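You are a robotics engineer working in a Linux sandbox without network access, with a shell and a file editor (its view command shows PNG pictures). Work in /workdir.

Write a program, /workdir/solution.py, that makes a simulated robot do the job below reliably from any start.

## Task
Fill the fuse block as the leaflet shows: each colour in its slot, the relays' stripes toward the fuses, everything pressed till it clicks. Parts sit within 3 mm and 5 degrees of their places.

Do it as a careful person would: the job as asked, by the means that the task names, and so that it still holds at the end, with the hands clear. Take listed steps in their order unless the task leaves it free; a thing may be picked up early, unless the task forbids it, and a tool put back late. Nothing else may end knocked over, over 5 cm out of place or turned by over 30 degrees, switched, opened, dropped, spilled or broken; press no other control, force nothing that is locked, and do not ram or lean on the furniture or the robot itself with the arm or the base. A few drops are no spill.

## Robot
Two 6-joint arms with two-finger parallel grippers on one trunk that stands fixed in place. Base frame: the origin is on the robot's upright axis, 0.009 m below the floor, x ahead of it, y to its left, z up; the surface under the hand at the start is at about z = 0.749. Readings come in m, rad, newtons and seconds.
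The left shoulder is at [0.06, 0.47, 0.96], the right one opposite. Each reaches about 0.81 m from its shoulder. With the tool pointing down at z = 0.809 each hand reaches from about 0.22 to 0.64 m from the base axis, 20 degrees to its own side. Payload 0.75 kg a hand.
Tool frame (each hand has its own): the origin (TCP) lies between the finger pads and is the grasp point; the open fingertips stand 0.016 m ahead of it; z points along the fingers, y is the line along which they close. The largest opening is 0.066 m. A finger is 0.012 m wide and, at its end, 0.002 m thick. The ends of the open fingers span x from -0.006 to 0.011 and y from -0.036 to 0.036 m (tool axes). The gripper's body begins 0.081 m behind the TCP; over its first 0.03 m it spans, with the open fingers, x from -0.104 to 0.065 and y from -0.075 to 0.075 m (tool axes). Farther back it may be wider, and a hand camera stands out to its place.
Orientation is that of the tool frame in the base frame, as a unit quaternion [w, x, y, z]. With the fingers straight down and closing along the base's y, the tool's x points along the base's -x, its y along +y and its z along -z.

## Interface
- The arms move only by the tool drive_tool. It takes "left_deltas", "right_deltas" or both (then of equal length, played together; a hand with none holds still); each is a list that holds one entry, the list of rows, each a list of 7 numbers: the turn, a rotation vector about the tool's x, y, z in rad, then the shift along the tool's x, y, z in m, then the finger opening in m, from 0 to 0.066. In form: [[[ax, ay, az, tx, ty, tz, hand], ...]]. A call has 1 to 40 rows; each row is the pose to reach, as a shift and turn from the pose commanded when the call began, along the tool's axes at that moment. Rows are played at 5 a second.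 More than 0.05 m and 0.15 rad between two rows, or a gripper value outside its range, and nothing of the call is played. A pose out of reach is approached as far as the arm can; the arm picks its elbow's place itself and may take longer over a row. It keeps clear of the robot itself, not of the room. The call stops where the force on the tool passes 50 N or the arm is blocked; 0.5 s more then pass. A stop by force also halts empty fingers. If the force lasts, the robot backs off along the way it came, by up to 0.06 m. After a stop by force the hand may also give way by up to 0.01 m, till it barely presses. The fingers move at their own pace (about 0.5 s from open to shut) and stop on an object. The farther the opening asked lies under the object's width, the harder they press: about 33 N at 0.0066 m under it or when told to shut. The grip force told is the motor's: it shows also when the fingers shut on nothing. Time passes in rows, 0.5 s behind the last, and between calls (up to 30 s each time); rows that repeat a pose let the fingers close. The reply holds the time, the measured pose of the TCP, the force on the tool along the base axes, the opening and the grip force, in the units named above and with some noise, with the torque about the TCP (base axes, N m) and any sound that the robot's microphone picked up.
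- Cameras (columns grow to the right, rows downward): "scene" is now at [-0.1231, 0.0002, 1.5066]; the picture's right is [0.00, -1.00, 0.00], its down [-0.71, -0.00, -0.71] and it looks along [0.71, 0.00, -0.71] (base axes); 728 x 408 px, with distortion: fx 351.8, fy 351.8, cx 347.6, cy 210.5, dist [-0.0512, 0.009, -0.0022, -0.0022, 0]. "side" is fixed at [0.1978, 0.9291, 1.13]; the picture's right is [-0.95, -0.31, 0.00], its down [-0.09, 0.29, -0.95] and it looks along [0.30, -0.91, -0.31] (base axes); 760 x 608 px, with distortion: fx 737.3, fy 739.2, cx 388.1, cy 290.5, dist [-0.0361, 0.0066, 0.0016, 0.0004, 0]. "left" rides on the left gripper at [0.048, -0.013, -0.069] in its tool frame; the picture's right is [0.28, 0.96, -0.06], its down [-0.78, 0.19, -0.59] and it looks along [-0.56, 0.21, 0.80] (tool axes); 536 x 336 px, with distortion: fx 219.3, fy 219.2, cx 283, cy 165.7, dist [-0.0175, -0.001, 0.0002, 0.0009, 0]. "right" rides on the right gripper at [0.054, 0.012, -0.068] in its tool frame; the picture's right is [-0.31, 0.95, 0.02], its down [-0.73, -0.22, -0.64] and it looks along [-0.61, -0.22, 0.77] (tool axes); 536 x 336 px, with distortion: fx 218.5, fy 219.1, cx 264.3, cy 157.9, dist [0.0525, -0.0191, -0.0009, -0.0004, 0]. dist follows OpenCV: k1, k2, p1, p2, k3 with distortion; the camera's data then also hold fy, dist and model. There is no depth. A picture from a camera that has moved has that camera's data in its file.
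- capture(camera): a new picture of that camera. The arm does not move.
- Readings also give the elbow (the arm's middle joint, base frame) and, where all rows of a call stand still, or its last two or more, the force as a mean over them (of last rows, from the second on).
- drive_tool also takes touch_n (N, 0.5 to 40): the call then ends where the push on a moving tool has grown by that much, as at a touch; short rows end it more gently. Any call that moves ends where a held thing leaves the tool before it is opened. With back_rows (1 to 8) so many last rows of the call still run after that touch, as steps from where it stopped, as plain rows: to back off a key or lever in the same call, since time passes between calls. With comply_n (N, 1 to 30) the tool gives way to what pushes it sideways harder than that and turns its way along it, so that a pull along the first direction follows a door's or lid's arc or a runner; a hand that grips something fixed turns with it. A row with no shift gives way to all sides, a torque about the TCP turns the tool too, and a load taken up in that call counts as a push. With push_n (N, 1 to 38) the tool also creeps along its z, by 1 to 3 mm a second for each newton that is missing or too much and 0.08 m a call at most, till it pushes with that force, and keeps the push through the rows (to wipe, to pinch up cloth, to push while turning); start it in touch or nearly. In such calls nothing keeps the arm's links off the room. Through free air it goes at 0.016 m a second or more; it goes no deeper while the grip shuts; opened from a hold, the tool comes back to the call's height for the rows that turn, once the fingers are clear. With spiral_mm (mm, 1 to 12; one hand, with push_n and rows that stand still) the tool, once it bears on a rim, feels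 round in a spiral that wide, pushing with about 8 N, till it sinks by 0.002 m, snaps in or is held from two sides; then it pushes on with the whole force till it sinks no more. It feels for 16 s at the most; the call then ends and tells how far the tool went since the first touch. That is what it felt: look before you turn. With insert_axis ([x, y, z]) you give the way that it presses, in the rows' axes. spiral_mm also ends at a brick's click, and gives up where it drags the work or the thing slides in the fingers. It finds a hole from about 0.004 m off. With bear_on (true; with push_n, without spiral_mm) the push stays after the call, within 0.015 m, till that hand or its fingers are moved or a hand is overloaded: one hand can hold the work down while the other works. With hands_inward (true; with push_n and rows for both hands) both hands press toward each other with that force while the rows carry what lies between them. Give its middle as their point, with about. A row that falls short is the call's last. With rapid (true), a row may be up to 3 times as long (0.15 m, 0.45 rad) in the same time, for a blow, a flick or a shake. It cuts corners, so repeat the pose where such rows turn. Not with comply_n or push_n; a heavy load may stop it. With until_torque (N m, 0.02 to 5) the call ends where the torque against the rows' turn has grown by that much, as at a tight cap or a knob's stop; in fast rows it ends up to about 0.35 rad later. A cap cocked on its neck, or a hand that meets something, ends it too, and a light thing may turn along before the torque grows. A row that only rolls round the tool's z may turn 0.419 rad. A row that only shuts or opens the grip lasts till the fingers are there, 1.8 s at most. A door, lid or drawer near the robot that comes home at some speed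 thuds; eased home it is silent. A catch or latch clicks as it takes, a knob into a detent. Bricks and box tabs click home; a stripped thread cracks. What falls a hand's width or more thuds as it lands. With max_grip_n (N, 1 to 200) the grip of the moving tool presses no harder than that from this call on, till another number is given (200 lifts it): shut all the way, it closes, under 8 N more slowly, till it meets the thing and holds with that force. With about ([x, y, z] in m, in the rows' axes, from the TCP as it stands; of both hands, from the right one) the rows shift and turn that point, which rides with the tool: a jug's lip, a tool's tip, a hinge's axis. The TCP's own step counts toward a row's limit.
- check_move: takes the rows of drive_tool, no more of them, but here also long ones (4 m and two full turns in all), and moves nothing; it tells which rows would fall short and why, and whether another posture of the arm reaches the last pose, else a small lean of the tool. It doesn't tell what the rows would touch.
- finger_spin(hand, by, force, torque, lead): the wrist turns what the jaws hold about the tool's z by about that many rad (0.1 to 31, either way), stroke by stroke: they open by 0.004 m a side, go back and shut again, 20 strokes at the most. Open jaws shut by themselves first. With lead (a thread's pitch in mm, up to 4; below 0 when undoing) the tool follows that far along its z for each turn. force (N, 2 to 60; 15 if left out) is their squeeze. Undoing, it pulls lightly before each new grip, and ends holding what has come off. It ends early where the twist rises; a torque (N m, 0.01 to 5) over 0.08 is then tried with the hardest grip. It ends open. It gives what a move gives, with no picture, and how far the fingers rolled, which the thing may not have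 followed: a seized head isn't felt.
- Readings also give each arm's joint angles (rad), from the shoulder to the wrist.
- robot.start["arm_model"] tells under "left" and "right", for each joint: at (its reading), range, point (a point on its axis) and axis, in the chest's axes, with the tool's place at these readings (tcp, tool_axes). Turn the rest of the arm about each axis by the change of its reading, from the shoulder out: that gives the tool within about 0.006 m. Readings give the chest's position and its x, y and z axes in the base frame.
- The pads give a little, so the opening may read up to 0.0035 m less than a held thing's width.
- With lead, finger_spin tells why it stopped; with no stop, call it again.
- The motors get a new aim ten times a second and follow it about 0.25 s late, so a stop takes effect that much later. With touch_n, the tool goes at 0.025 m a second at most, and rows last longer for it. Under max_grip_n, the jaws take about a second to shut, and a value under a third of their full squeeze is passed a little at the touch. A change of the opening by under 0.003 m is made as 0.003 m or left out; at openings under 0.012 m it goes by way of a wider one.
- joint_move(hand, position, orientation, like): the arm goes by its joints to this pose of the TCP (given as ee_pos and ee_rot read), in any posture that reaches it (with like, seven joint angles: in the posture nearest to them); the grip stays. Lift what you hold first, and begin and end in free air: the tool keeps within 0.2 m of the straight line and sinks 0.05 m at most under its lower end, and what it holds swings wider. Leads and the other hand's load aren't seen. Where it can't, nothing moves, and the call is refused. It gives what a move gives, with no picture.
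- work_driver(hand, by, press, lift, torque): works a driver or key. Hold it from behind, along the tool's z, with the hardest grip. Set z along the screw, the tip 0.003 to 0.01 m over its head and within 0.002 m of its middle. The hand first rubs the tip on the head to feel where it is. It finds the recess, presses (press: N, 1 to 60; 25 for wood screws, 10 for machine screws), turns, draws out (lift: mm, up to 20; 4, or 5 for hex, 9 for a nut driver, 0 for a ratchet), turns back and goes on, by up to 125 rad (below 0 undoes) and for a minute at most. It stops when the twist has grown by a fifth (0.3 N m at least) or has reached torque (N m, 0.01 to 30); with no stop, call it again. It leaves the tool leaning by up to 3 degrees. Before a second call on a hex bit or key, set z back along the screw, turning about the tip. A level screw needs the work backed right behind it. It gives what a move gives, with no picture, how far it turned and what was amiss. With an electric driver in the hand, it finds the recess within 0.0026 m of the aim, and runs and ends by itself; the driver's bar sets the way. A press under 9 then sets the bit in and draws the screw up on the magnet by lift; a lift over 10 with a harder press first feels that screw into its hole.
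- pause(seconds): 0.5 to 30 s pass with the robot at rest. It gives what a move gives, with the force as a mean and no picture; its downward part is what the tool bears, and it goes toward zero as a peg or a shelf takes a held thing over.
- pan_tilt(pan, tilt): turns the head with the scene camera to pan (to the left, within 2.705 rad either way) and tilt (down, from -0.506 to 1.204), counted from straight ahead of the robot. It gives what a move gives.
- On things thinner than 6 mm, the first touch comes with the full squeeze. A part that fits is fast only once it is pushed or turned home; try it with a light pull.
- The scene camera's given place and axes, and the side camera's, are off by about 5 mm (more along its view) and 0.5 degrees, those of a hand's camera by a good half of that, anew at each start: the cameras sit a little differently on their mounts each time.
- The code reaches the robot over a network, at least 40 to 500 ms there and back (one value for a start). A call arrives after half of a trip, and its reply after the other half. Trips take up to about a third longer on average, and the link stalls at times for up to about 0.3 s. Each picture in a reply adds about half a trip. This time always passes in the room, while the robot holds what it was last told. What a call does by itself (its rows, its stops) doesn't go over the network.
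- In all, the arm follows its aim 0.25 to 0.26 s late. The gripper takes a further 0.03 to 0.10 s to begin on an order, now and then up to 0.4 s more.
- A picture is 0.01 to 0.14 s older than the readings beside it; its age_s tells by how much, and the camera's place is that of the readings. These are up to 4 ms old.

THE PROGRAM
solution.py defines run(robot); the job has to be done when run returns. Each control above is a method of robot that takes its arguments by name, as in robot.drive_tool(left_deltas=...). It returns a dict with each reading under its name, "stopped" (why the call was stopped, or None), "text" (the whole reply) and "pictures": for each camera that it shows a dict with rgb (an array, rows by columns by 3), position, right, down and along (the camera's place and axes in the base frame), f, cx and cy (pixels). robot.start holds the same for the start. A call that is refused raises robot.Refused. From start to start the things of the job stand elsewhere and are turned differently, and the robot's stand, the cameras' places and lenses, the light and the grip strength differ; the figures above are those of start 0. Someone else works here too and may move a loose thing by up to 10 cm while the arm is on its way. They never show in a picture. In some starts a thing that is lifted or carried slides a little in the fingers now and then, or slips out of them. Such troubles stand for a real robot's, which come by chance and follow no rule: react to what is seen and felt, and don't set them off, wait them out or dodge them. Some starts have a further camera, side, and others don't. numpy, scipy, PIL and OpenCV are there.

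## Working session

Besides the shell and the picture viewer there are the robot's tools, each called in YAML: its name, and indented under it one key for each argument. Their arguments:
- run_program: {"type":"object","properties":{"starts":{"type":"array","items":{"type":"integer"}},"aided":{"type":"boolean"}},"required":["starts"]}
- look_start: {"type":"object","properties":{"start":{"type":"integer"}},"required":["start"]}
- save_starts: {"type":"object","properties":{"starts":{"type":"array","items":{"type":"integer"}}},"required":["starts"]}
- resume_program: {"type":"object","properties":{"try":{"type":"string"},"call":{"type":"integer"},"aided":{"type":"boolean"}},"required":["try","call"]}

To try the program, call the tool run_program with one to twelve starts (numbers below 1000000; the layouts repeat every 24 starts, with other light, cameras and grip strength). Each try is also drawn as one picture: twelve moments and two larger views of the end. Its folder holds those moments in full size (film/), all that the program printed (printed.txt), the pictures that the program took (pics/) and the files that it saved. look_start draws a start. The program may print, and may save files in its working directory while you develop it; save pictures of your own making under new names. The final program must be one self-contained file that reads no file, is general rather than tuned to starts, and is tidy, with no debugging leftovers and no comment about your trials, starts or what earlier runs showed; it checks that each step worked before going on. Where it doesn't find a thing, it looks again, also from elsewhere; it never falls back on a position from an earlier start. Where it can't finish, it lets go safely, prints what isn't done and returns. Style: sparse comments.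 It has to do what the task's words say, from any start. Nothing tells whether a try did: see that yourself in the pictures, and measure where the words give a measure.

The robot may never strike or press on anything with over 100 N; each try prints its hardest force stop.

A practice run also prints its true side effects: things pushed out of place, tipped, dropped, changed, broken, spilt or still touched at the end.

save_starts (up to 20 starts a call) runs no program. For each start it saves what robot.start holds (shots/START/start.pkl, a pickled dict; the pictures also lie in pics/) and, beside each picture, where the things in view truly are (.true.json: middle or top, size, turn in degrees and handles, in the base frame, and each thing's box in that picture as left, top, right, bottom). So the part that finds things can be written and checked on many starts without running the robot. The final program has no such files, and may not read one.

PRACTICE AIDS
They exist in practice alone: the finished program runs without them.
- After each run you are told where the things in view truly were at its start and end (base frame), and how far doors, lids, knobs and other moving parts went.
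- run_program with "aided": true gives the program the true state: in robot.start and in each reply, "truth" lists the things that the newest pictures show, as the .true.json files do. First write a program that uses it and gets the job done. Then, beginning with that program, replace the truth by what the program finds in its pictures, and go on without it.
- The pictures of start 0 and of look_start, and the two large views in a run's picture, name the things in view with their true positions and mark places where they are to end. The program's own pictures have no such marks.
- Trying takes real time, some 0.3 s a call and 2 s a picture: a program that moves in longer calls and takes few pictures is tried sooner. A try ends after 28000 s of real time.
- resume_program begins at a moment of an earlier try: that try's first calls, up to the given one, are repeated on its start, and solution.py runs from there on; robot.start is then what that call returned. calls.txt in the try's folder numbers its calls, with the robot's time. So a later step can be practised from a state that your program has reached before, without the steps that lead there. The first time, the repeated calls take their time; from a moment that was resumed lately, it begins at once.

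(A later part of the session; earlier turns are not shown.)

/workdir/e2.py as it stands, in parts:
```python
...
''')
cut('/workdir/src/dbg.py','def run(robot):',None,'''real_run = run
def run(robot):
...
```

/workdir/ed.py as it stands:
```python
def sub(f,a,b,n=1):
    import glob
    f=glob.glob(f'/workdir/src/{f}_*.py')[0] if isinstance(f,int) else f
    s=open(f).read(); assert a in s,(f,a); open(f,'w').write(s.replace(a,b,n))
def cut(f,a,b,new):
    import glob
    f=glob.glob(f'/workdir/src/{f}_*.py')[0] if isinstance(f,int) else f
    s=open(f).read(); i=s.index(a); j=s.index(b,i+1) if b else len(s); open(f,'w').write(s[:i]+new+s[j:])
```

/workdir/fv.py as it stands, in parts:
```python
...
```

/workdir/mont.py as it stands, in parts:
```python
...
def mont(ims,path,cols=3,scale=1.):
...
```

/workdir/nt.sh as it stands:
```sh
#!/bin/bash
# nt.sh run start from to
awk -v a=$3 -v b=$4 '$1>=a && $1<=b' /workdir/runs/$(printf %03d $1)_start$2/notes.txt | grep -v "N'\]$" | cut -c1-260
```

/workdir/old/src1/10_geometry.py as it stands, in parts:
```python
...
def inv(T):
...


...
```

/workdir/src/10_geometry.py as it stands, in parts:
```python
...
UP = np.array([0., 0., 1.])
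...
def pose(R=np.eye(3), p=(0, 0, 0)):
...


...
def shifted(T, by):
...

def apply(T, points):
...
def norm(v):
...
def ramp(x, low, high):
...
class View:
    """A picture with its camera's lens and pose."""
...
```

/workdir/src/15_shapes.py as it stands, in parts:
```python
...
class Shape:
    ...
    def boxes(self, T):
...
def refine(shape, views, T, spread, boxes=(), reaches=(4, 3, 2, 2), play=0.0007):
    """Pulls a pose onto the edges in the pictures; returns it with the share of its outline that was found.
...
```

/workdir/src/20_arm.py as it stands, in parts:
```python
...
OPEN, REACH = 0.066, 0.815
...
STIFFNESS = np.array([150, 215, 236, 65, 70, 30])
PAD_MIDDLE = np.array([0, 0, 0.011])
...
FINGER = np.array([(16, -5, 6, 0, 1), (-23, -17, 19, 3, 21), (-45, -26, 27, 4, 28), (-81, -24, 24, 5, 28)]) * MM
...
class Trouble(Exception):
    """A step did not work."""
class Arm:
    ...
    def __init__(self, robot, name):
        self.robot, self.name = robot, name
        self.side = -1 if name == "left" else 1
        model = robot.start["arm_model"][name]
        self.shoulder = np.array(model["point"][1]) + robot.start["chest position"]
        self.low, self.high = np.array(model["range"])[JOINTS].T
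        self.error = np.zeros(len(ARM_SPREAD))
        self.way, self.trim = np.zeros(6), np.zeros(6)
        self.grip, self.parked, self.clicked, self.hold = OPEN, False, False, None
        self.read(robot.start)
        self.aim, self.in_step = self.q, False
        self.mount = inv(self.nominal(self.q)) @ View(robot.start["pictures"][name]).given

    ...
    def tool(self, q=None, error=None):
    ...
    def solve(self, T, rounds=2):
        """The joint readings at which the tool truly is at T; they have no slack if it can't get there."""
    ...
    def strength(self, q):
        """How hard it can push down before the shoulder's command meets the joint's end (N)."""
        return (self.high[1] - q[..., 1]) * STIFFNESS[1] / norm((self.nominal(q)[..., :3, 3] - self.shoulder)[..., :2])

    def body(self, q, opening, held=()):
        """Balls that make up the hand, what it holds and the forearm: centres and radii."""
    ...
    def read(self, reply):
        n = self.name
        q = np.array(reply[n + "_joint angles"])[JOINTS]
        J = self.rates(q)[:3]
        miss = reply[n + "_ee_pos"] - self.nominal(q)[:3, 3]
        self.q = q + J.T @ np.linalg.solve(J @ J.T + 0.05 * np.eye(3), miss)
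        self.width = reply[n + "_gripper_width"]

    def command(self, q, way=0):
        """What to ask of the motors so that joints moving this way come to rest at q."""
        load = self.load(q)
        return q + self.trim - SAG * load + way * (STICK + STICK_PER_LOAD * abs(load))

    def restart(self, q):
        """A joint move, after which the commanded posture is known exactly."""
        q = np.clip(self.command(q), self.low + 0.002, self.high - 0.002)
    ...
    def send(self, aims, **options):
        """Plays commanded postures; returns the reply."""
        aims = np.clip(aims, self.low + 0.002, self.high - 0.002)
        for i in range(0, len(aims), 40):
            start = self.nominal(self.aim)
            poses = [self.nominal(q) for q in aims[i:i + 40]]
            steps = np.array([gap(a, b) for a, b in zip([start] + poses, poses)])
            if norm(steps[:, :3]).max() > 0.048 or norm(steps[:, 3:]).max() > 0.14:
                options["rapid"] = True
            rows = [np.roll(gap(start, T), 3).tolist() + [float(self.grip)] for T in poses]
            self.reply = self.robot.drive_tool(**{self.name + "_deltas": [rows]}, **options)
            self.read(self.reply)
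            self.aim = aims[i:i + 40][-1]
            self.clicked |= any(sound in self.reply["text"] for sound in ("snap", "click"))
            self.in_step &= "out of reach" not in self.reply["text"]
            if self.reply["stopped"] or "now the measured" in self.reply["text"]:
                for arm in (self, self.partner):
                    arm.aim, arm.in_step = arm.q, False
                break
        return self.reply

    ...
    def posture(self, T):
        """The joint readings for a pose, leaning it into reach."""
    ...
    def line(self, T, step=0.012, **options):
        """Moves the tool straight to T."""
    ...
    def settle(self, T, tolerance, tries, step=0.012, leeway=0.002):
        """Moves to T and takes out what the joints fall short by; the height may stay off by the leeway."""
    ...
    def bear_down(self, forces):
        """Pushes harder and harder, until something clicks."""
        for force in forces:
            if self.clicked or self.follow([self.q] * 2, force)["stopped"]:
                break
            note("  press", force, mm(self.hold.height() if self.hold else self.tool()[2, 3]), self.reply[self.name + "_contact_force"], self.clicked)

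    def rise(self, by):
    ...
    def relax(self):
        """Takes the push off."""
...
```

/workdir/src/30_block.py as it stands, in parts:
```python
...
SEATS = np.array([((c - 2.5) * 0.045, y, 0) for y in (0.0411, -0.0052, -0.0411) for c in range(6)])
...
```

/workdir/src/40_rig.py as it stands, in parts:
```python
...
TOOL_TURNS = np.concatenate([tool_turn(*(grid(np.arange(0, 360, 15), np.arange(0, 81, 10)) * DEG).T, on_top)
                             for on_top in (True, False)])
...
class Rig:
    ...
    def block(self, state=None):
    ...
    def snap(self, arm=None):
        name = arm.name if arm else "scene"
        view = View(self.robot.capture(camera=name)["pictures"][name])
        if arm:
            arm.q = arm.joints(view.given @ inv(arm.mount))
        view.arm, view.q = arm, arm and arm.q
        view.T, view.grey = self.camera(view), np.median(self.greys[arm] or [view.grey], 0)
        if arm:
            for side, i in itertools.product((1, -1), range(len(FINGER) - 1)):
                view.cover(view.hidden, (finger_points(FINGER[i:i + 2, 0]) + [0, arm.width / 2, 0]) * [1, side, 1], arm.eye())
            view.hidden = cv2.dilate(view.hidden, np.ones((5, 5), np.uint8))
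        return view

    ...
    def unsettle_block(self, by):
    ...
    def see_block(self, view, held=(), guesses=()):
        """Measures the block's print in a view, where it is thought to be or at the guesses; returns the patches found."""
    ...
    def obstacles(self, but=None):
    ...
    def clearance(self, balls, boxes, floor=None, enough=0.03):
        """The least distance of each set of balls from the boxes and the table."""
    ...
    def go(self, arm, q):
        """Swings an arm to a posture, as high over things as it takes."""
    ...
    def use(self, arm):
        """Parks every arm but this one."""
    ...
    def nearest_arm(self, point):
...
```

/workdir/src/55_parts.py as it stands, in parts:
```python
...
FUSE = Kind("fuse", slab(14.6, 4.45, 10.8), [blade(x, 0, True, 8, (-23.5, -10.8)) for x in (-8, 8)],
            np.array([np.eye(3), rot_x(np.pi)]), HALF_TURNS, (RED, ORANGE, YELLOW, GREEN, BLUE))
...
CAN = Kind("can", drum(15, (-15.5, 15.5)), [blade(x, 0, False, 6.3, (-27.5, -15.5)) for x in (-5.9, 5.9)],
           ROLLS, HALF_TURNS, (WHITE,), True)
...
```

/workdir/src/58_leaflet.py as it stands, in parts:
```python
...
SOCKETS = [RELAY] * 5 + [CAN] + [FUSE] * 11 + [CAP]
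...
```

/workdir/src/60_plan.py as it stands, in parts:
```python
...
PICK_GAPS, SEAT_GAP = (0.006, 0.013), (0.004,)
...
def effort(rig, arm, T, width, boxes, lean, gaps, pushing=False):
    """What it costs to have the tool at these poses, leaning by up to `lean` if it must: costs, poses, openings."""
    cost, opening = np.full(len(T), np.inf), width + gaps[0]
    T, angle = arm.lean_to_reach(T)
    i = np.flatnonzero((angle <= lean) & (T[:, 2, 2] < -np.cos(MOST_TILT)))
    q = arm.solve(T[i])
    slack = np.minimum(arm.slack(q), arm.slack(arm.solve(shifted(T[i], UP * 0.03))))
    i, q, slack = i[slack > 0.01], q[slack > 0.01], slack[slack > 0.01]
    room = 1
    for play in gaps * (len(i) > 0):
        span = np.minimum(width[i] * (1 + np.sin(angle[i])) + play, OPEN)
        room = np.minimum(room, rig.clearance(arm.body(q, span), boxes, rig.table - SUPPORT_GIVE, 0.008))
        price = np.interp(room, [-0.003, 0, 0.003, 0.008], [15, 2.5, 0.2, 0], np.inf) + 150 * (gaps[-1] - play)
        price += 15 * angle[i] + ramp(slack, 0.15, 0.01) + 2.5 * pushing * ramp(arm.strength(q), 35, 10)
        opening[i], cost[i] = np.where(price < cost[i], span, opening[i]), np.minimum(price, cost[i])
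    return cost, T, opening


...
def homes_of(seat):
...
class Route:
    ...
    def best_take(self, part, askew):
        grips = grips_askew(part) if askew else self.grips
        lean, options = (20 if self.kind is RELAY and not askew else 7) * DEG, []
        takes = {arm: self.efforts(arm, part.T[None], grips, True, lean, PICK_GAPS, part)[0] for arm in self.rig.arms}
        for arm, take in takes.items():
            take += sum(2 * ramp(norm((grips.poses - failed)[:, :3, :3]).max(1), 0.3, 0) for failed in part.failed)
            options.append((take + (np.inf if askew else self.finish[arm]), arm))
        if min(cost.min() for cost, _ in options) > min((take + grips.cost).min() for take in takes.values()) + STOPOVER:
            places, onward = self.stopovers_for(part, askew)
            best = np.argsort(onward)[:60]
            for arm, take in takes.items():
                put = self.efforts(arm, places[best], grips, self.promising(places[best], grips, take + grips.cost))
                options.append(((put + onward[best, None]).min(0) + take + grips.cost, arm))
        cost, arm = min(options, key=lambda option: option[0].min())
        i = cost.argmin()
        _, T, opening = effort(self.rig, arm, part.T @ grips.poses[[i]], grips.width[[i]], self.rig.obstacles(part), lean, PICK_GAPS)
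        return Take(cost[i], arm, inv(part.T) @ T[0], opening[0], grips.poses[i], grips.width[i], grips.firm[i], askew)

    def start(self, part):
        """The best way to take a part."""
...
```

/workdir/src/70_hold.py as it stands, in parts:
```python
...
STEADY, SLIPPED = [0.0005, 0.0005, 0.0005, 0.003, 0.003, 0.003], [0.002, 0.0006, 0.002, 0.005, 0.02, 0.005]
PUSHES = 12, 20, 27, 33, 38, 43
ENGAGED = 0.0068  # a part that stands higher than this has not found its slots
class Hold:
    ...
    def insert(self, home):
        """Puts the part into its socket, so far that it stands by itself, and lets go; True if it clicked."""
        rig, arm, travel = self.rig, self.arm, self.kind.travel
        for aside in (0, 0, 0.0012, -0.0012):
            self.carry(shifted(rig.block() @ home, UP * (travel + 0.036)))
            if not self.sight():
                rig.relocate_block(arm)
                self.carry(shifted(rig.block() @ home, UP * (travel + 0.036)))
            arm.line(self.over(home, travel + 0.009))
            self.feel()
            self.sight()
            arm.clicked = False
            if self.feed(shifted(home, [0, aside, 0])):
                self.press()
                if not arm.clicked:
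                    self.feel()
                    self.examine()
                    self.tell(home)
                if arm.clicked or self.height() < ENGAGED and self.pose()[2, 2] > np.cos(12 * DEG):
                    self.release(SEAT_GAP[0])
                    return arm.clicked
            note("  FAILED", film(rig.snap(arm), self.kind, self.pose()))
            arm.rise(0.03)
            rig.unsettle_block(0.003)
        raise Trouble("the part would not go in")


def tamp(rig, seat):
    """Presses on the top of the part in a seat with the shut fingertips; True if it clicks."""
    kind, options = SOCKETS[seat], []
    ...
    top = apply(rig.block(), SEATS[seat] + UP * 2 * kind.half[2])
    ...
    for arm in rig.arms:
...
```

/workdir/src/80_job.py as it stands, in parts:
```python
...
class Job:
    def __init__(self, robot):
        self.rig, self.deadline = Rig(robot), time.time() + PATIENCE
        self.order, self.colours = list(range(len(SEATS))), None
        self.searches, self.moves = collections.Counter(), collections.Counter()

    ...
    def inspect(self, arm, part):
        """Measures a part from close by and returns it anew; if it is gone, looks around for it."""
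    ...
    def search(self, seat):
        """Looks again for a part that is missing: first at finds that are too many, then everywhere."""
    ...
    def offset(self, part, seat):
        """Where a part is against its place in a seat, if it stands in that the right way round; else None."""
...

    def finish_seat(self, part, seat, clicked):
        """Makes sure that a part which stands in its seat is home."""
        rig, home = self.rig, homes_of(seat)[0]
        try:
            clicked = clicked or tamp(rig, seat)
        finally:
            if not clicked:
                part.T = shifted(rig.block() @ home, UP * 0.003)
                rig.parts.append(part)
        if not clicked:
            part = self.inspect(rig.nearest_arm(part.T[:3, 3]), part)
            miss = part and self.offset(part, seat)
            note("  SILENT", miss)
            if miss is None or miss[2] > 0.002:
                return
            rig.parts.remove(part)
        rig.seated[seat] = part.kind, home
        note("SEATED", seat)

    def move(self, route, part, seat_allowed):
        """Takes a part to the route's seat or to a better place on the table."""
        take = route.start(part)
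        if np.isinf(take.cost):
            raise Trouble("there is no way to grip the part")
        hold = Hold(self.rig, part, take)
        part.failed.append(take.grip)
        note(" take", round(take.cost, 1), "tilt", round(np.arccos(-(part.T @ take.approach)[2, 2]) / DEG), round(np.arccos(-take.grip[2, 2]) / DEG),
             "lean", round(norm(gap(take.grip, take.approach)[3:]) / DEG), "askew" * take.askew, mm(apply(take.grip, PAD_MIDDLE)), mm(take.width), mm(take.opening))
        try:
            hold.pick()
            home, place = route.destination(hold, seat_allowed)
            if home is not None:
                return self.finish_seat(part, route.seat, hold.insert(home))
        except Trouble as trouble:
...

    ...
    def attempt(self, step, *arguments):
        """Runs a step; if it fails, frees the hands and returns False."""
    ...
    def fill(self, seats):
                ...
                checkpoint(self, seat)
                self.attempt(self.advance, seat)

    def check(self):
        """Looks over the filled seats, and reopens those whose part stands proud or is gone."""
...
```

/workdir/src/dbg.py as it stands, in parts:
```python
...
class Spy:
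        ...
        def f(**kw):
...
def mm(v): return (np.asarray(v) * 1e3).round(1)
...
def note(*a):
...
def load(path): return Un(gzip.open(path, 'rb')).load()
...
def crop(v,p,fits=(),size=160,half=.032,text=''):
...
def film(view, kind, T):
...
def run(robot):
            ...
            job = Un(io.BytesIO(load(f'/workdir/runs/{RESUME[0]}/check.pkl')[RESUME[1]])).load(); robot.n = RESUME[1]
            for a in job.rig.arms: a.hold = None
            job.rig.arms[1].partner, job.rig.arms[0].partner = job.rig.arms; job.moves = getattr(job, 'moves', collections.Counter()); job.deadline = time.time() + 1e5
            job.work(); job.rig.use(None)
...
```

```bash
cd /workdir && grep -l "94 N" runs/0*/notes.txt; grep -h "stopped" runs/02*/notes.txt | cut -c1-200 | head -20; grep -c "stopped" runs/02*/notes.txt; python3 sm.py 25/11 | cut -c1-330
```

```text
runs/022_start1/notes.txt
108 198.6    # drive_tool ['stopped in row 4 (right hand): the held thing left the tool; the commanded pose is now the measured one']
605 1074.5    # drive_tool ['stops so far: 1, the hardest at 94 N', 'stopped in row 2 (left hand): the force on the tool passed its limit at 94 N (the readings are from after the stop); the commanded 
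727 1276.2    # drive_tool ['stops so far: 2, the hardest at 94 N', 'stopped in row 2 (right hand): the force on the tool passed its limit at 55 N (the readings are from after the stop); the commanded
213 480.7    # drive_tool ['stopped in row 6 (left hand): the held thing left the tool; the commanded pose is now the measured one']
339 608.4    # drive_tool ['heard: snap', 'stopped in row 2 (left hand): the force on the tool passed its limit at 50 N (the readings are from after the stop); the commanded pose is now the measured o
runs/020_start0/notes.txt:0
runs/020_start1/notes.txt:0
runs/020_start2/notes.txt:0
runs/020_start3/notes.txt:0
runs/020_start4/notes.txt:0
runs/020_start5/notes.txt:0
runs/020_start6/notes.txt:0
runs/020_start7/notes.txt:1
runs/021_start2/notes.txt:0
runs/022_start0/notes.txt:0
runs/022_start1/notes.txt:2
runs/022_start3/notes.txt:0
runs/022_start4/notes.txt:0
runs/022_start5/notes.txt:0
runs/022_start6/notes.txt:1
runs/025_start11/notes.txt:0
runs/025_start16/notes.txt:0
runs/025_start18/notes.txt:0
runs/025_start19/notes.txt:1
runs/025_start7/notes.txt:0
runs/025_start8/notes.txt:0
## runs/025_start11 1280 2079.5 ==== seat 0 relay black cpu 331 wall 3013 rss 745
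80 s5 whi-can Ir4:(0.60,-0.26,t0,w0.93)f0 T0.4/47/47 h-2 h-2 h-2 P12@9.9 TWIST 7 9.7 TWIST -7 9.6 TWIST 14 9.5 TWIST -14 9.6 TWIST 21 9.3 TWIST -21 9.4 P27@9.4 h-2 FAILED f9 h-2 h-2 P12@9.3 TWIST 7 9.4 TWIST -7 9.2 TWIST 14 9.2 TWIST -14 9.3 TWIST 21 9.1 TWIST -21 9.4 P27@9.4 h-2 FAILED f13 h-3 h-3 P12@9.0 TWIST 7 9.4 TWIST -7 9
195 s5 whi-can Ir3:(0.27,-0.00,t90,w0.91)f22 T1.3/45/54 h-2 h-6 P12@1.5 OK
227 s1 whi-relay Ir3:(0.74,-0.29,t90,w0.82)f29 T10.1/45/135 down
247 s1 whi-relay Ir3:(0.27,0.00,t90,w0.88)f34 T6.5/45/135 down
265 s1 whi-relay Il3:(0.36,0.00,t90,w0.86)f39 T1.1/52/38 h-2 h-3 P38@-6.5 OK
297 s0 bla-relay Ir3:(0.59,-0.21,t0,w0.96)f46 T6.4/60/60 down
316 s0 bla-relay Il3:(0.27,0.00,t90,w0.84)f51 T1.7/43/47 b0 b0 h-3 P38@-3.7 h-9 TAMP 19 f59 TAMPED False [1.7 1.8 8.2] f60 Ir3:(0.57,-0.06,t6,w0.96)f61 SILENT [0.0014 0.0023 0.0053]
370 s0 bla-relay Ir3:(0.57,-0.06,t6,w0.94)f64 T3.8/29/34 h-2 h-3 P38@0.9 h-13 TAMP 19 f72 TAMPED False [1.4 1. 8.6] f73 Ir3:(0.57,-0.06,t1,w0.89)f74 SILENT [-0.0017 -0.0017 0.0058]
420 s0 bla-relay Ir3:(0.57,-0.06,t1,w0.87)f77 T3.3/41/41 h1 h0 h-3 P38@-0.3 h-13 TAMP 31 f85 P20@843.4 P27@843.2 P33@843.0 P38@839.0 TAMPED True [-0.2 1.9 -0. ] f86 OK
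470 s2 bla-relay Il3:(0.46,-0.16,t90,w0.95)f87 T4.8/59/34/L4 h-1 h-1 h-4 P38@-3.9 h-10 TAMP 12 f95 P20@843.6 P27@843.0 P33@842.9 P38@842.9 P43@842.8 TAMPED False [-0.1 1.1 3.8] f96 Il3:(0.51,0.01,t8,w0.92)f97 SILENT [-0.0016 0.002 0.0053]
527 s2 bla-relay Il3:(0.51,0.01,t1,w0.85)f100 T2.3/29/28 h-0 h-2 P38@-1.9 h-7 TAMP 13 f108 TAMPED False [ 0.3 -1.7 6.8] f109 Il3:(0.51,0.01,t1,w0.89)f110 SILENT [-0.002 0.0019 0.0062]
578 s2 bla-relay Il3:(0.51,0.01,t1,w0.93)f113 T3.4/21/20 h0 h0 h-3 P38@0.2 h-7 TAMP 13 f121 P20@846.0 P27@845.5 P33@845.5 P38@842.6 TAMPED True [1.7 0.1 3. ] f122 OK
627 s3 bla-relay Ir3:(0.65,-0.32,t90,w0.93)f123 T5.3/20/70 down
647 s3 bla-relay Il3:(0.27,0.00,t90,w0.86)f128 T0.9/52/38 h-4 P27@-0.2 OK
678 s4 whi-relay Ir3:(0.58,-0.16,t1,w1.02)f135 T7.1/50/50 down
697 s4 whi-relay Il3:(0.27,0.00,t90,w0.89)f140 T2.0/30/60 h-2 h-3 P33@-0.1 OK
729 s6 blu-fuse Il3:(0.50,0.27,t0,w0.82)f147 T3.4/47/47y b0 b0 h-6 P38@1.7 h-10 TAMP 14 f155 P20@833.9 TAMPED True [ 1.8 -1.9 -1. ] f156 OK
773 s7 gre-fuse Il3:(0.57,0.24,t101,w0.87)f157 T20.3/11/90 down
793 s7 gre-fuse Ir3:(0.27,-0.00,t90,w0.90)f162 T6.3/46/44 h-3 P20@0.3 OK
823 s8 ora-fuse Il3:(0.54,0.29,t1,w0.91)f169 T0.7/28/28y h-4 P33@-0.9 OK
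854 s9 yel-fuse Il3:(0.49,0.32,t0,w0.85)f176 T0.6/20/20y h-5 P27@-0.7 OK
883 s10 red-fuse Il3:(0.26,0.30,t90,w0.90)f183 T12.7/10/90z down
901 s10 red-fuse Il3:(0.27,-0.00,t90,w0.92)f188 T5.4/52/38 h-3 P27@11.9 TWIST 2 11.6 TWIST -2 11.7 h7 FAILED f196 h-4 P38@34.7 h41 FAILED f200 h-5 P38@3.6 h-8 TAMP 10 f204 P20@835.9 TAMPED True [ 0.6 -0.3 -0.3] f205 OK
987 s11 gre-fuse Il3:(0.71,0.39,t90,w0.92)f206 T2.4/36/54 h-4 P20@-0.2 OK
1016 s12 yel-fuse Il3:(0.39,0.26,t90,w0.89)f213 T10.1/10/80 down
1036 s12 yel-fuse Ir3:(0.27,-0.00,t90,w0.88)f218 T4.7/46/44 h-0 h-5 P20@-0.4 OK
1064 s13 red-fuse Il3:(0.53,0.34,t0,w0.89)f225 T0.8/41/41y h-4 P33@-1.7 OK
1097 s14 yel-fuse Il3:(0.66,0.45,t90,w0.95)f232 T11.2/20/70 down
1115 s14 yel-fuse Ir3:(0.27,-0.00,t90,w0.90)f237 T5.5/46/44 h-3 h-4 P33@-10.6 OK
1148 s15 blu-fuse Il3:(0.45,0.43,t90,w0.91)f244 T10.6/0/90 down
1168 s15 blu-fuse Il3:(0.27,-0.00,t90,w0.89)f249 T5.5/52/38 h-3 h-4 P27@-0.5 OK
1200 s16 ora-fuse Il3:(0.52,0.49,t90,w0.85)f256 T3.8/52/38 h-3 h-5 P27@-0.6 OK
1230 s17 red-cap Ir3:(0.43,-0.30,t0,w0.93)f263 T5.3/44/44 down
1250 s17 red-cap Il3:(0.27,0.00,t0,w0.93)f268 T0.8/44/44 h-8 P27@-3.5 OK
1280 s0 bla-relay
```

```bash
cd /workdir && ./nt.sh 22 1 585 607 | cut -c1-200; ./nt.sh 22 1 712 729 | cut -c1-200;  ./nt.sh 25 19 320 341 | cut -c1-200 | grep -v settle; ./nt.sh 22 6 685 703 | grep -v settle; python3 fv.py -s260 -h.05 22/1:131,132,158,159 25/16:85,86,99,100 22/6:148,149 25/19:20,21
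```

```text
585 1050.0   height -4.3 [1.1 1.8] False
586 1051.2   press 12 7.6 [-0.6, 2.1, 13.8] False
587 1052.2   press 20 7.6 [-7.1, 6.1, 20.7] False
588 1053.4   press 27 7.4 [-2.5, 2.1, 28.3] False
589 1054.7   TWIST 2 7.5
590 1056.2   TWIST -2 7.4
591 1057.5   press 33 7.2 [-6.8, 2.4, 35.4] False
592 1058.6   press 38 7.1 [-9.1, 5.3, 37.0] False
594 1059.5   held 0.67 [-0.1  0.  -0. ] [ 0. -0.  0.] f130
594 1059.5   height -3.9 [0.9 2.2] False
598 1064.3   TAMP 9 f131
599 1066.4     settle [-0.3  0.5  1.6]
601 1069.8   press 20 832.7 [1.0, -0.8, 20.0] False
602 1071.0   press 27 832.3 [1.4, -1.8, 25.6] False
603 1072.2   press 33 831.8 [-1.8, 1.4, 30.1] False
604 1073.3   press 38 830.0 [-0.7, 0.9, 30.0] False
605 1074.5    # drive_tool ['stops so far: 1, the hardest at 94 N', 'stopped in row 2 (left hand): the force on the tool passed its limit at 94 N (the readings are from after the stop); the commanded 
606 1074.5   TAMPED False [  6.3   4.4 -21.1] f132
712 1257.2   press 38 8.5 [-3.0, 2.8, 41.8] False
714 1258.2   held 0.73 [-0.4 -0.1  0.3] [ 0.   0.1 -0. ] f157
714 1258.2   height -4.3 [-6.2 -0.4] False
718 1264.2   TAMP 11 f158
719 1266.1     settle [2.5 1.1 5. ]
720 1267.2     settle [1.7 0.3 2.6]
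721 1268.5     settle [ 0.6 -0.7  1.5]
723 1271.8   press 20 798.5 [-1.3, -3.8, 13.4] False
724 1272.9   press 27 798.2 [5.0, 5.5, 30.2] False
725 1274.0   press 33 798.0 [4.3, 5.1, 40.2] False
726 1275.1   press 38 798.0 [1.0, 1.3, 46.5] False
727 1276.2    # drive_tool ['stops so far: 2, the hardest at 94 N', 'stopped in row 2 (right hand): the force on the tool passed its limit at 55 N (the readings are from after the stop); the commanded
728 1276.2   TAMPED False [ -8.4 -10.7 -21.3] f159
320 587.0   height -4.1 [0.5 1.1] False
321 588.0   press 12 6.5 [-9.6, 7.6, 9.8] False
322 589.1   press 20 4.4 [-5.6, 6.2, 14.7] False
323 590.2   press 27 3.9 [7.5, -5.9, 19.3] False
324 591.2   press 33 3.9 [-7.6, 5.8, 20.6] False
325 592.2   press 38 3.9 [-4.7, 3.3, 18.2] False
327 593.1   held 0.71 [0.3 0.1 0.1] [ 0.1 -0.  -0.1] f55
327 593.1   height -7.8 [-0.1  0.9] False
331 598.3   TAMP 9 f56
336 605.1     tips [1.6 2.7 6.2]
337 606.2   press 20 826.8 [2.4, -1.5, 17.3] False
337 606.2     tips [1.  3.7 5. ]
338 607.2   press 27 825.9 [0.9, -0.1, 24.2] False
338 607.2     tips [0.8 4.3 4.2]
339 608.4    # drive_tool ['heard: snap', 'stopped in row 2 (left hand): the force on the tool passed its limit at 50 N (the readings are from after the stop); the commanded pose is now the measured o
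339 608.4     tips [-0.6  4.   1.2]
340 608.4   TAMPED True [3.8 0.5 1.2] f57
685 1432.2   press 27 7.9 [-4.6, 3.6, 24.2] False
686 1433.7   TWIST 2 7.7
687 1435.4   TWIST -2 4.0
688 1436.8   press 33 3.6 [6.5, -4.8, 15.4] False
689 1438.1   press 38 3.6 [5.0, -5.5, 14.0] False
691 1439.2   held 0.68 [0.4 0.5 0.2] [-0. -0. -0.] f147
691 1439.2   height -9.1 [ 0.1 -0.4] False
696 1451.6   TAMP 7 f148
701 1460.6    # drive_tool ['heard: snap']
701 1460.6   press 20 827.6 [-4.2, -2.9, 19.3] True
702 1460.6   TAMPED True [ 3.4 -5.2  0.9] f149
```

View /workdir/v/a.png

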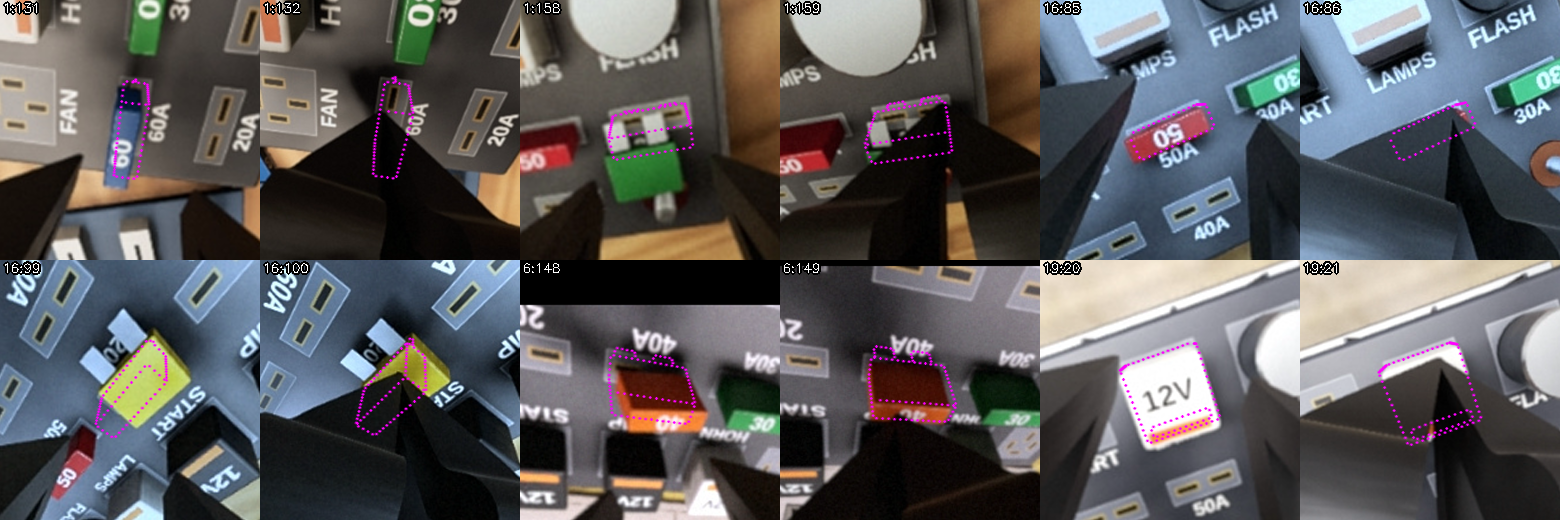

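```bash
cd /workdir && cat > t50.py <<'E'
exec(open('lib.py').read())
import re
def unfilm(v):
    v=copy.copy(v); v.rgb=cv2.imdecode(v.rgb,1); v.hidden=cv2.imdecode(v.hidden,0); return v
ims=[]
for d in sorted(glob.glob('runs/02[2-9]_*')):
    if not os.path.exists(d+'/film.pkl'): continue
    t=open(d+'/notes.txt').read(); ix=re.findall(r'TAMP \d+ f(\d+)',t)
    if not ix: continue
    F=load(d+'/film.pkl')
    for i in ix:
        v,kind,home=F[int(i)]; v=unfilm(v)
        fits=[refine(kind.body,[v],shifted(home,UP*h),[.0015,.0015,.002,.05,.05,.02],(),(4,3,2,2),.0003) for h in (.001,.004,.008)]
        T,s=max(fits,key=lambda f:f[1]); top=apply(inv(home)@T,UP*kind.half[2])-UP*kind.half[2]
        print(d,i,kind.name,[round(f[1],2) for f in fits],mm(top))
        ims.append(crop(v,T[:3,3],[(kind.shape,T)],200,.036,f'{d[5:8]}/{d[14:]}:{i} {s:.2f}'))
mont(ims,'v/a.png',8)
E
python3 t50.py
```

```text
runs/022_start0 64 relay [np.float64(0.56), np.float64(0.54), np.float64(0.59)] [0.7 0.4 8.1]
runs/022_start1 131 fuse [np.float64(0.33), np.float64(0.43), np.float64(0.45)] [ 0.4 -0.6  8.1]
runs/022_start1 158 fuse [np.float64(0.29), np.float64(0.38), np.float64(0.41)] [ 0.1 -0.2  9.3]
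runs/022_start3 94 fuse [np.float64(0.76), np.float64(0.81), np.float64(0.81)] [ 0.  -0.8  8.2]
runs/022_start3 169 cap [np.float64(0.87), np.float64(0.87), np.float64(0.87)] [ 0.5 -1.5  2.6]
runs/022_start5 15 relay [np.float64(0.26), np.float64(0.26), np.float64(0.33)] [-0.3 -1.1  9.3]
runs/022_start5 38 relay [np.float64(0.72), np.float64(0.64), np.float64(0.76)] [-0.2 -0.2  8. ]
runs/022_start6 148 fuse [np.float64(0.34), np.float64(0.39), np.float64(0.41)] [-0.6 -1.4  8.2]
runs/025_start11 59 relay [np.float64(0.6), np.float64(0.79), np.float64(0.35)] [ 2.  -0.6  4.3]
runs/025_start11 72 relay [np.float64(0.69), np.float64(0.85), np.float64(0.42)] [0.1 0.8 3.3]
runs/025_start11 85 relay [np.float64(0.82), np.float64(0.82), np.float64(0.82)] [-0.   1.4  4.5]
runs/025_start11 95 relay [np.float64(0.58), np.float64(0.55), np.float64(0.51)] [-0.3 -0.6  0.6]
runs/025_start11 108 relay [np.float64(0.72), np.float64(0.74), np.float64(0.43)] [ 1.1 -0.5  2.7]
runs/025_start11 121 relay [np.float64(0.79), np.float64(0.71), np.float64(0.36)] [ 0.3 -0.   1.2]
runs/025_start11 155 fuse [np.float64(0.73), np.float64(0.78), np.float64(0.77)] [2.1 0.1 4.3]
runs/025_start11 204 fuse [np.float64(0.78), np.float64(0.78), np.float64(0.78)] [ 0.6 -0.1  4.1]
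runs/025_start16 85 fuse [np.float64(0.78), np.float64(0.78), np.float64(0.77)] [-2.1 -0.4  1.2]
runs/025_start16 99 fuse [np.float64(0.34), np.float64(0.27), np.float64(0.18)] [-0.6 -0.5  1.4]
runs/025_start18 26 relay [np.float64(0.63), np.float64(0.7), np.float64(0.67)] [0.  1.1 3.2]
runs/025_start19 20 relay [np.float64(0.66), np.float64(0.66), np.float64(0.85)] [-0.7 -1.1  8.1]
runs/025_start19 56 relay [np.float64(0.75), np.float64(0.67), np.float64(0.68)] [ 1.1 -0.8  1.4]
runs/025_start7 61 relay [np.float64(0.85), np.float64(0.8), np.float64(0.73)] [-0.1 -1.3  0.8]
```

View /workdir/v/a.png

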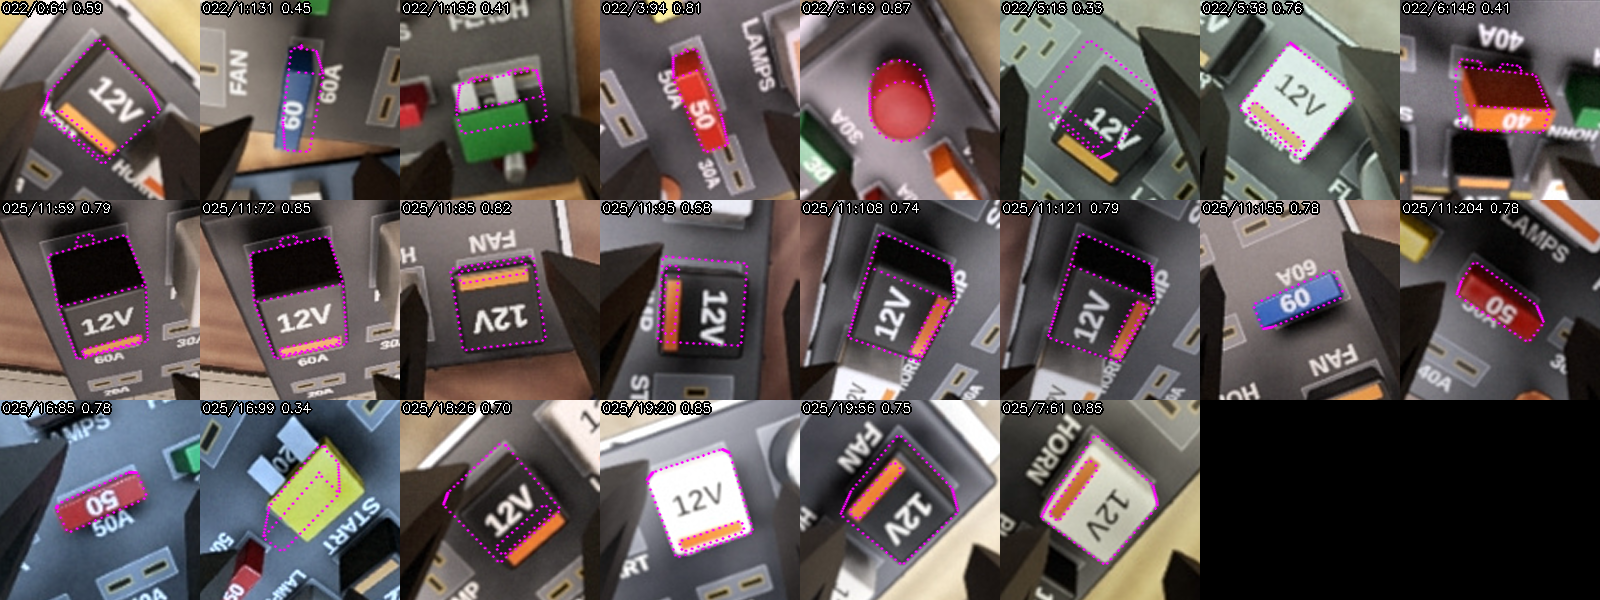

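```bash
cd /workdir && cat src/50_trays.py t39.py t14.py; python3 fv.py -s260 -h.04 25/16:90-95
```

```text
# ---------------------------------------------------------------- the trays

PLATE = slab(85, 90, (0, 4))
TRAYS = [Shape([PLATE] + [slab(77, (y - 9.5, y + 9.5), (4, 22)) for y in (-66, -22, 22, 66)], 0.01),
         Shape([PLATE, slab(77, (41, 79), (4, 22)), slab(77, 19, (4, 22)), slab(3, (-63, -57), (4, 16))], 0.01)]
POCKETS = grid((-55, 0, 55), (0, 60), [35]) * MM


def find_trays(rig, overview, views=()):
    """The two blue trays: found by colour in an overview, then fitted to the edges in all views."""
    step = 0.002
    hue, saturation, _ = cv2.split(overview.hsv)
    plan, seen = ground_plan(overview, np.uint8((abs(hue - 218) < 25) & (saturation > 0.13)), rig.table + 0.004, step)
    blue = cv2.morphologyEx(plan * seen, cv2.MORPH_OPEN, np.ones((3, 3)))
    blue = cv2.morphologyEx(blue, cv2.MORPH_CLOSE, cv2.getStructuringElement(cv2.MORPH_ELLIPSE, (35, 35))).astype(np.float32)
    trays = []
    for _ in TRAYS:
        score, pixel, turn = find_pattern(blue, np.ones((84, 84), np.float32), np.arange(0, 90, 5) * DEG)
        if score < 1500:
            break
        cv2.circle(blue, pixel, 75, 0, -1)
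        centre = np.r_[AREA[0] + np.array(pixel) * step, rig.table]
        fits = [(shape, *rig.fit_standing(shape, pose(p=centre), [overview, *views], np.arange(0, 360, 2))) for shape in TRAYS]
        note("tray", score, np.round([f[2] for f in fits], 2), mm(max(fits, key=lambda fit: fit[2])[1][:3, 3] - centre))
        trays.append(max(fits, key=lambda fit: fit[2])[:2])
    return trays
# refit inspects and hovers: height of flat parts over the table, hover offsets
exec(open('fv.py').read().split("if __name__")[0])
import re
def one(rs):
    r,s=rs; d=f'runs/{r:03d}_start{s}'; F=load(d+'/film.pkl'); C=load(d+'/check.pkl'); o=[]
    for l in open(d+'/notes.txt').read().split('\n'):
        w=l.split()
        if len(w)<3: continue
        if w[2]=='====': rig=Un(io.BytesIO(C[int(w[0])])).load().rig; T=None
        if w[2]=='inspect' and w[7]!='None' and float(w[7].split(',w')[1][:-1])>.65:
            ids=[int(x) for x in re.findall(r' f(\d+)',l)]; vs=[unfilm(F[i][0]) for i in ids]; _,k,T=F[ids[0]]; name=w[7].split('(')[0]
            T,share=refine(k.shape,vs,T,LEVEL,boxes=rig.fixtures(),reaches=(3,2,2))
            z=apply(T,k.shape.corners)[:,2].min()-rig.table
        if w[2]=='hover' and T is not None:
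            v=unfilm(F[int(w[-1][1:])][0])
            near,wide=(refine(k.shape,[v],T,[.0015]*3+[.003]*3,boxes=rig.fixtures(),reaches=rr,play=.0003) for rr in ((3,2,2),(7,4,3,2)))
            U,sh=wide if wide[1]>near[1]+.12 else near
            o.append((name if k is RELAY else k.name,s,ids[0],share,z*1e3,sh,norm(U[:3,3]-T[:3,3])*1e3,norm(T[:2,3]-[.33,0])<.13))
    return o
R=sum(pmap(one,[(22,s) for s in (0,1,3,4,5,6)]),[])
for n in sorted(set(r[0] for r in R)):
    A=np.array([r[3:] for r in R if r[0]==n]); z=A[A[:,1]<2.5,1]
    print(n,len(A),'share %.2f z %.2f+-%.2f hover %.2f off %.2f'%(A[:,0].mean(),z.mean(),z.std(),A[:,2].mean(),np.sqrt(np.mean(A[:,3]**2))))
print([(r[0],r[1],r[2],round(float(r[5]),2),round(float(r[6]),1)) for r in R if r[5]<.6 or r[6]>2.5])
import re,glob,sys
from sm import steps
for d in sorted(glob.glob(f'runs/{int(sys.argv[1]):03d}_*')):
    for b in steps(d):
        L=b.split('\n'); h=L[0].split()
        if h[5] not in sys.argv[2].split(','): continue
        t=[l for l in L if ' take ' in l]; P=[l.split(None,3)[3] for l in L if ' press ' in l]; H=[l.split(None,3)[3].replace(' False','') for l in L if ' height ' in l]
        if P: print(d.split('start')[1],h[0],h[5][0],t[0].split()[6],t[0].split()[-2],'|',*H[:3],'|',' '.join(f"{p.split()[0]}:{p.split()[1]}" for p in P[:5]),P[:5][-1].split()[-1][0])
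```

View /workdir/v/a.png

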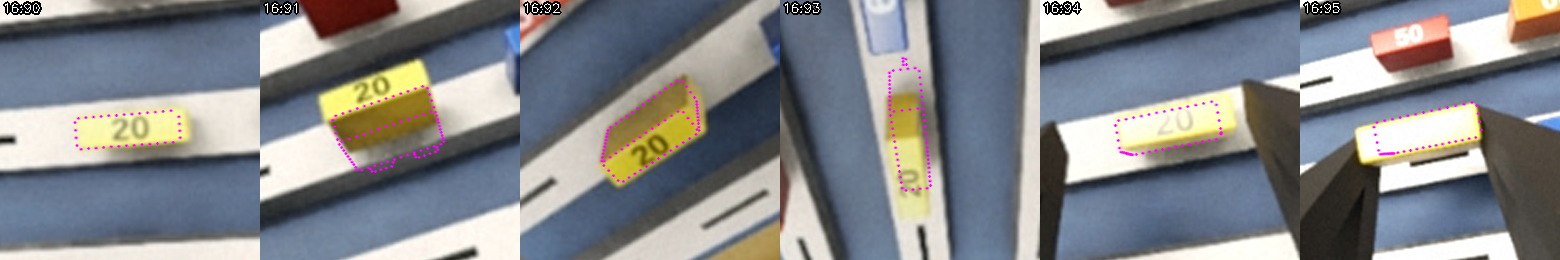

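```bash
cd /workdir && cat > e1.py <<'E'
from ed import *
# sounds
sub(20,"self.grip, self.parked, self.clicked, self.hold = OPEN, False, False, None",
"self.grip, self.parked, self.hold = OPEN, False, None\n        self.clicked, self.popped_at = False, None")
sub(20,'''        self.width = reply[n + "_gripper_width"]
''','''        self.width = reply[n + "_gripper_width"]
        self.listen(reply)

    def listen(self, reply):
        """Notes a latch that takes, and where the hand is when one lets go."""
        self.clicked |= bool(re.search(r"heard:.*(snap|click)", reply["text"]))
        if re.search(r"heard:.*pop", reply["text"]):
            self.popped_at = self.body(self.q, self.width)
''')
sub(20,'''            self.clicked |= any(sound in self.reply["text"] for sound in ("snap", "click"))
''','')
sub(40,'''        view = View(self.robot.capture(camera=name)["pictures"][name])
        if arm:
''','''        reply = self.robot.capture(camera=name)
        view = View(reply["pictures"][name])
        if arm:
            arm.listen(reply)
''')
# pushing
sub(20,"return (self.high[1] - q[..., 1]) * STIFFNESS[1]","return np.maximum(self.high[1] - q[..., 1], 0) * STIFFNESS[1]")
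sub(20,'''        """Pushes harder and harder, until something clicks."""''','''        """Pushes harder and harder, until something clicks or the arm can do no more."""''')
sub(20,'''self.reply[self.name + "_contact_force"], self.clicked)
''','''self.reply[self.name + "_contact_force"], round(self.strength(self.q)), self.clicked)
            if force > self.strength(self.q) + 5:
                break
''')
sub(60,"2.5 * pushing * ramp(arm.strength(q), 35, 10)","4.5 * pushing * ramp(arm.strength(q), 38, 12)")
# upright can
sub(60,'''        for arm, take in takes.items():
            take += sum(''','''        blind = askew or self.kind is CAN and part.T[2, 2] > 0.8  # a standing can hides its blades
        for arm, take in takes.items():
            take += sum(''')
sub(60,"(np.inf if askew else self.finish[arm])","(np.inf if blind else self.finish[arm])")
sub(60,"grips.width[i], grips.firm[i], askew)","grips.width[i], grips.firm[i] and not blind, askew)")
# insert
sub(70,"if arm.clicked or self.height() < ENGAGED and","if arm.clicked or -0.0045 < self.height() < ENGAGED and")
cut(70,"def tamp(rig, seat):",None,'''def tamp(rig, seat, tries):
    """Presses on the part in a seat with the shut fingertips, in another posture each try; True if it clicks."""
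    tips = np.outer(np.interp(TOOL_TURNS[:, 2, 0], (-0.05, 0.05), FINGER[0, 2:0:-1]), [1, 0, 0]) + UP * FINGER[0, 0]
    poses = pose(TOOL_TURNS, apply(rig.block(), SEATS[seat] + UP * 2 * SOCKETS[seat].half[2])) @ pose(p=-tips)
    touches, costs = inv(rig.block()) @ poses, np.zeros((2, len(poses)))
    for cost, arm in zip(costs, rig.arms):
        q = arm.solve(poses)
        cost += effort(rig, arm, shifted(poses, UP * 0.004), np.zeros(len(poses)), rig.obstacles(), 0, SEAT_GAP)[0]
        cost += 6 * poses[:, 2, 2] + 0.3 * abs(q - arm.q).max(1) + 6 * ramp(arm.strength(q), 50, 15)
    for _ in range(tries):
        i, j = divmod(costs.argmin(), len(poses))
        if np.isfinite(costs[i, j]) and press_top(rig, rig.arms[i], seat, touches[j]):
            return True
        costs[i] += 0.5 + 3 * ramp(norm(TOOL_TURNS - TOOL_TURNS[j]).max(1), 1, 0)
    return False


def press_top(rig, arm, seat, touch):
    kind = SOCKETS[seat]
    rig.use(arm)
    arm.grip = OPEN / 2
    rig.go(arm, arm.posture(shifted(rig.block() @ touch, UP * (kind.travel + 0.02))))
    rig.unsettle_block(0.002)
    view = rig.snap(arm)
    rig.see_block(view)
    places = shifted(rig.block() @ homes_of(seat)[0], np.outer((0.001, 0.004, 0.008), UP))
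    share = max(refine(kind.body, [view], T, WOBBLY, play=0.0003)[1] for T in places)
    note("  TAMP", round(share, 2), film(view, kind, places[0]))
    if share < 0.48:
        raise Trouble(f"the {kind.name} does not stand in its seat")
    arm.grip, arm.clicked = 0.0, False
    for height in (kind.travel + 0.002, ENGAGED + 0.001):
        arm.settle(shifted(rig.block() @ touch, UP * height), 0.001, 3)
    arm.line(rig.block() @ touch, 0.003)
    # The harder the push, the deeper the part has to stand, lest the tips slide off it.
    heights = (kind.travel - 0.002, ENGAGED + 0.001, ENGAGED) + ((0.005,) if kind is FUSE else (ENGAGED, ENGAGED))
    for force, height in zip(PUSHES[1:], heights):
        miss = apply(inv(rig.block()) @ arm.tool(), PAD_MIDDLE) - apply(touch, PAD_MIDDLE)
        note("    tips", mm(miss))
        if arm.reply["stopped"] or (abs(miss) > [*0.6 * kind.half[:2], height]).any():
            break
        arm.bear_down([force])
    note("  TAMPED", arm.clicked, mm(arm.tool()[:3, 3] - (rig.block() @ touch)[:3, 3]))
    arm.relax()
    arm.rise(0.03)
    return arm.clicked
''')
sub(70,"PUSHES = 12","WOBBLY = [0.0015, 0.0015, 0.002, 0.05, 0.05, 0.02]\nPUSHES = 12")
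sub(70,'note("  FAILED", film(rig.snap(arm), self.kind, self.pose()))','note("  FAILED")')
# job
sub(80,"self.order, self.colours = list(range(len(SEATS))), None","self.order, self.colours, self.clicked = list(range(len(SEATS))), None, set()")
cut(80,"    def finish_seat(","    def move(",'''    def finish_seat(self, part, seat, clicked):
        """Makes sure that a part which stands in its seat is home: it has to click, or be flush where it clicked before."""
        rig, home = self.rig, homes_of(seat)[0]
        try:
            clicked = clicked or tamp(rig, seat, 2)
        finally:
            if not clicked:
                part.T = shifted(rig.block() @ home, UP * 0.003)
                rig.parts.append(part)
        if not clicked:
            part = seat in self.clicked and self.inspect(rig.nearest_arm(part.T[:3, 3]), part)
            miss = self.offset(part, seat) if part else None
            note("  SILENT", miss)
            if miss is None or miss[2] > 0.002:
                return
            rig.parts.remove(part)
        rig.seated[seat] = part.kind, home
        self.clicked.add(seat)
        note("SEATED", seat)

    def secure(self):
        """Where a latch was heard to let go, presses on the parts nearest to that hand until one clicks again."""
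        rig = self.rig
        for arm in rig.arms:
            hand, arm.popped_at = arm.popped_at, None
            rooms = {seat: rig.clearance(hand, kind.body.boxes(rig.block() @ T), 0) for seat, (kind, T) in rig.seated.items() if hand}
            hand and note("POPPED", {seat: mm(room) for seat, room in rooms.items()})
            for seat in sorted(rooms, key=rooms.get)[:4]:
                with contextlib.suppress(Trouble):
                    if rooms[seat] > 0.025 or tamp(rig, seat, 1):
                        break

''')
sub(80,'''                self.attempt(self.advance, seat)
''','''                self.attempt(self.advance, seat)
                self.attempt(self.secure)
''')
sub('/workdir/src/dbg.py',"job.deadline = time.time() + 1e5","job.deadline = time.time() + 1e5; job.clicked = getattr(job, 'clicked', set(job.rig.seated))")
sub('/workdir/src/dbg.py',"for a in job.rig.arms: a.hold = None","for a in job.rig.arms: a.hold = a.popped_at = None")
E
python3 e1.py; head -30 src/10_geometry.py; python3 - <<'E'
import pickle
s=pickle.load(open('/workdir/shots/0/start.pkl','rb')); print(s.keys()); print(s['text'][:100])
E
```

```text
"""Fills the fuse block as its leaflet shows."""
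import collections
import contextlib
import copy
import functools
import itertools
import time

import cv2
import numpy as np
from numpy.linalg import inv
from PIL import Image, ImageDraw, ImageFont
from scipy import ndimage
from scipy.optimize import least_squares, linear_sum_assignment
from scipy.spatial import ConvexHull
from scipy.spatial.transform import Rotation

UP = np.array([0., 0., 1.])
DEG = np.pi / 180
MM = 0.001
AREA = np.array([[0.18, -0.66], [0.84, 0.66]])


# ---------------------------------------------------------------- geometry

def spin(axis, angle):
    i, j = (axis + 1) % 3, (axis + 2) % 3
    R = np.zeros(np.shape(angle) + (3, 3))
    R[..., axis, axis] = 1
    R[..., i, i] = R[..., j, j] = np.cos(angle)
dict_keys(['stopped', 'text', 'time_s', 'left_ee_pos', 'left_ee_rot', 'left_contact_force', 'left_wrist_torque', 'left_gripper_width', 'left_finger_force', 'left_joint angles', 'left_elbow', 'right_ee_pos', 'right_ee_rot', 'right_contact_force', 'right_wrist_torque', 'right_gripper_width', 'right_finger_force', 'right_joint angles', 'right_elbow', 'chest position', 'chest axes', 'head pan, tilt', 'pictures', 'arm_model'])
time_s: 0.0
left_ee_pos: [0.315, 0.1614, 1.0912]
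left_ee_rot: [-0.007, 0.002, 1.0, 0.009]
left_conta
```

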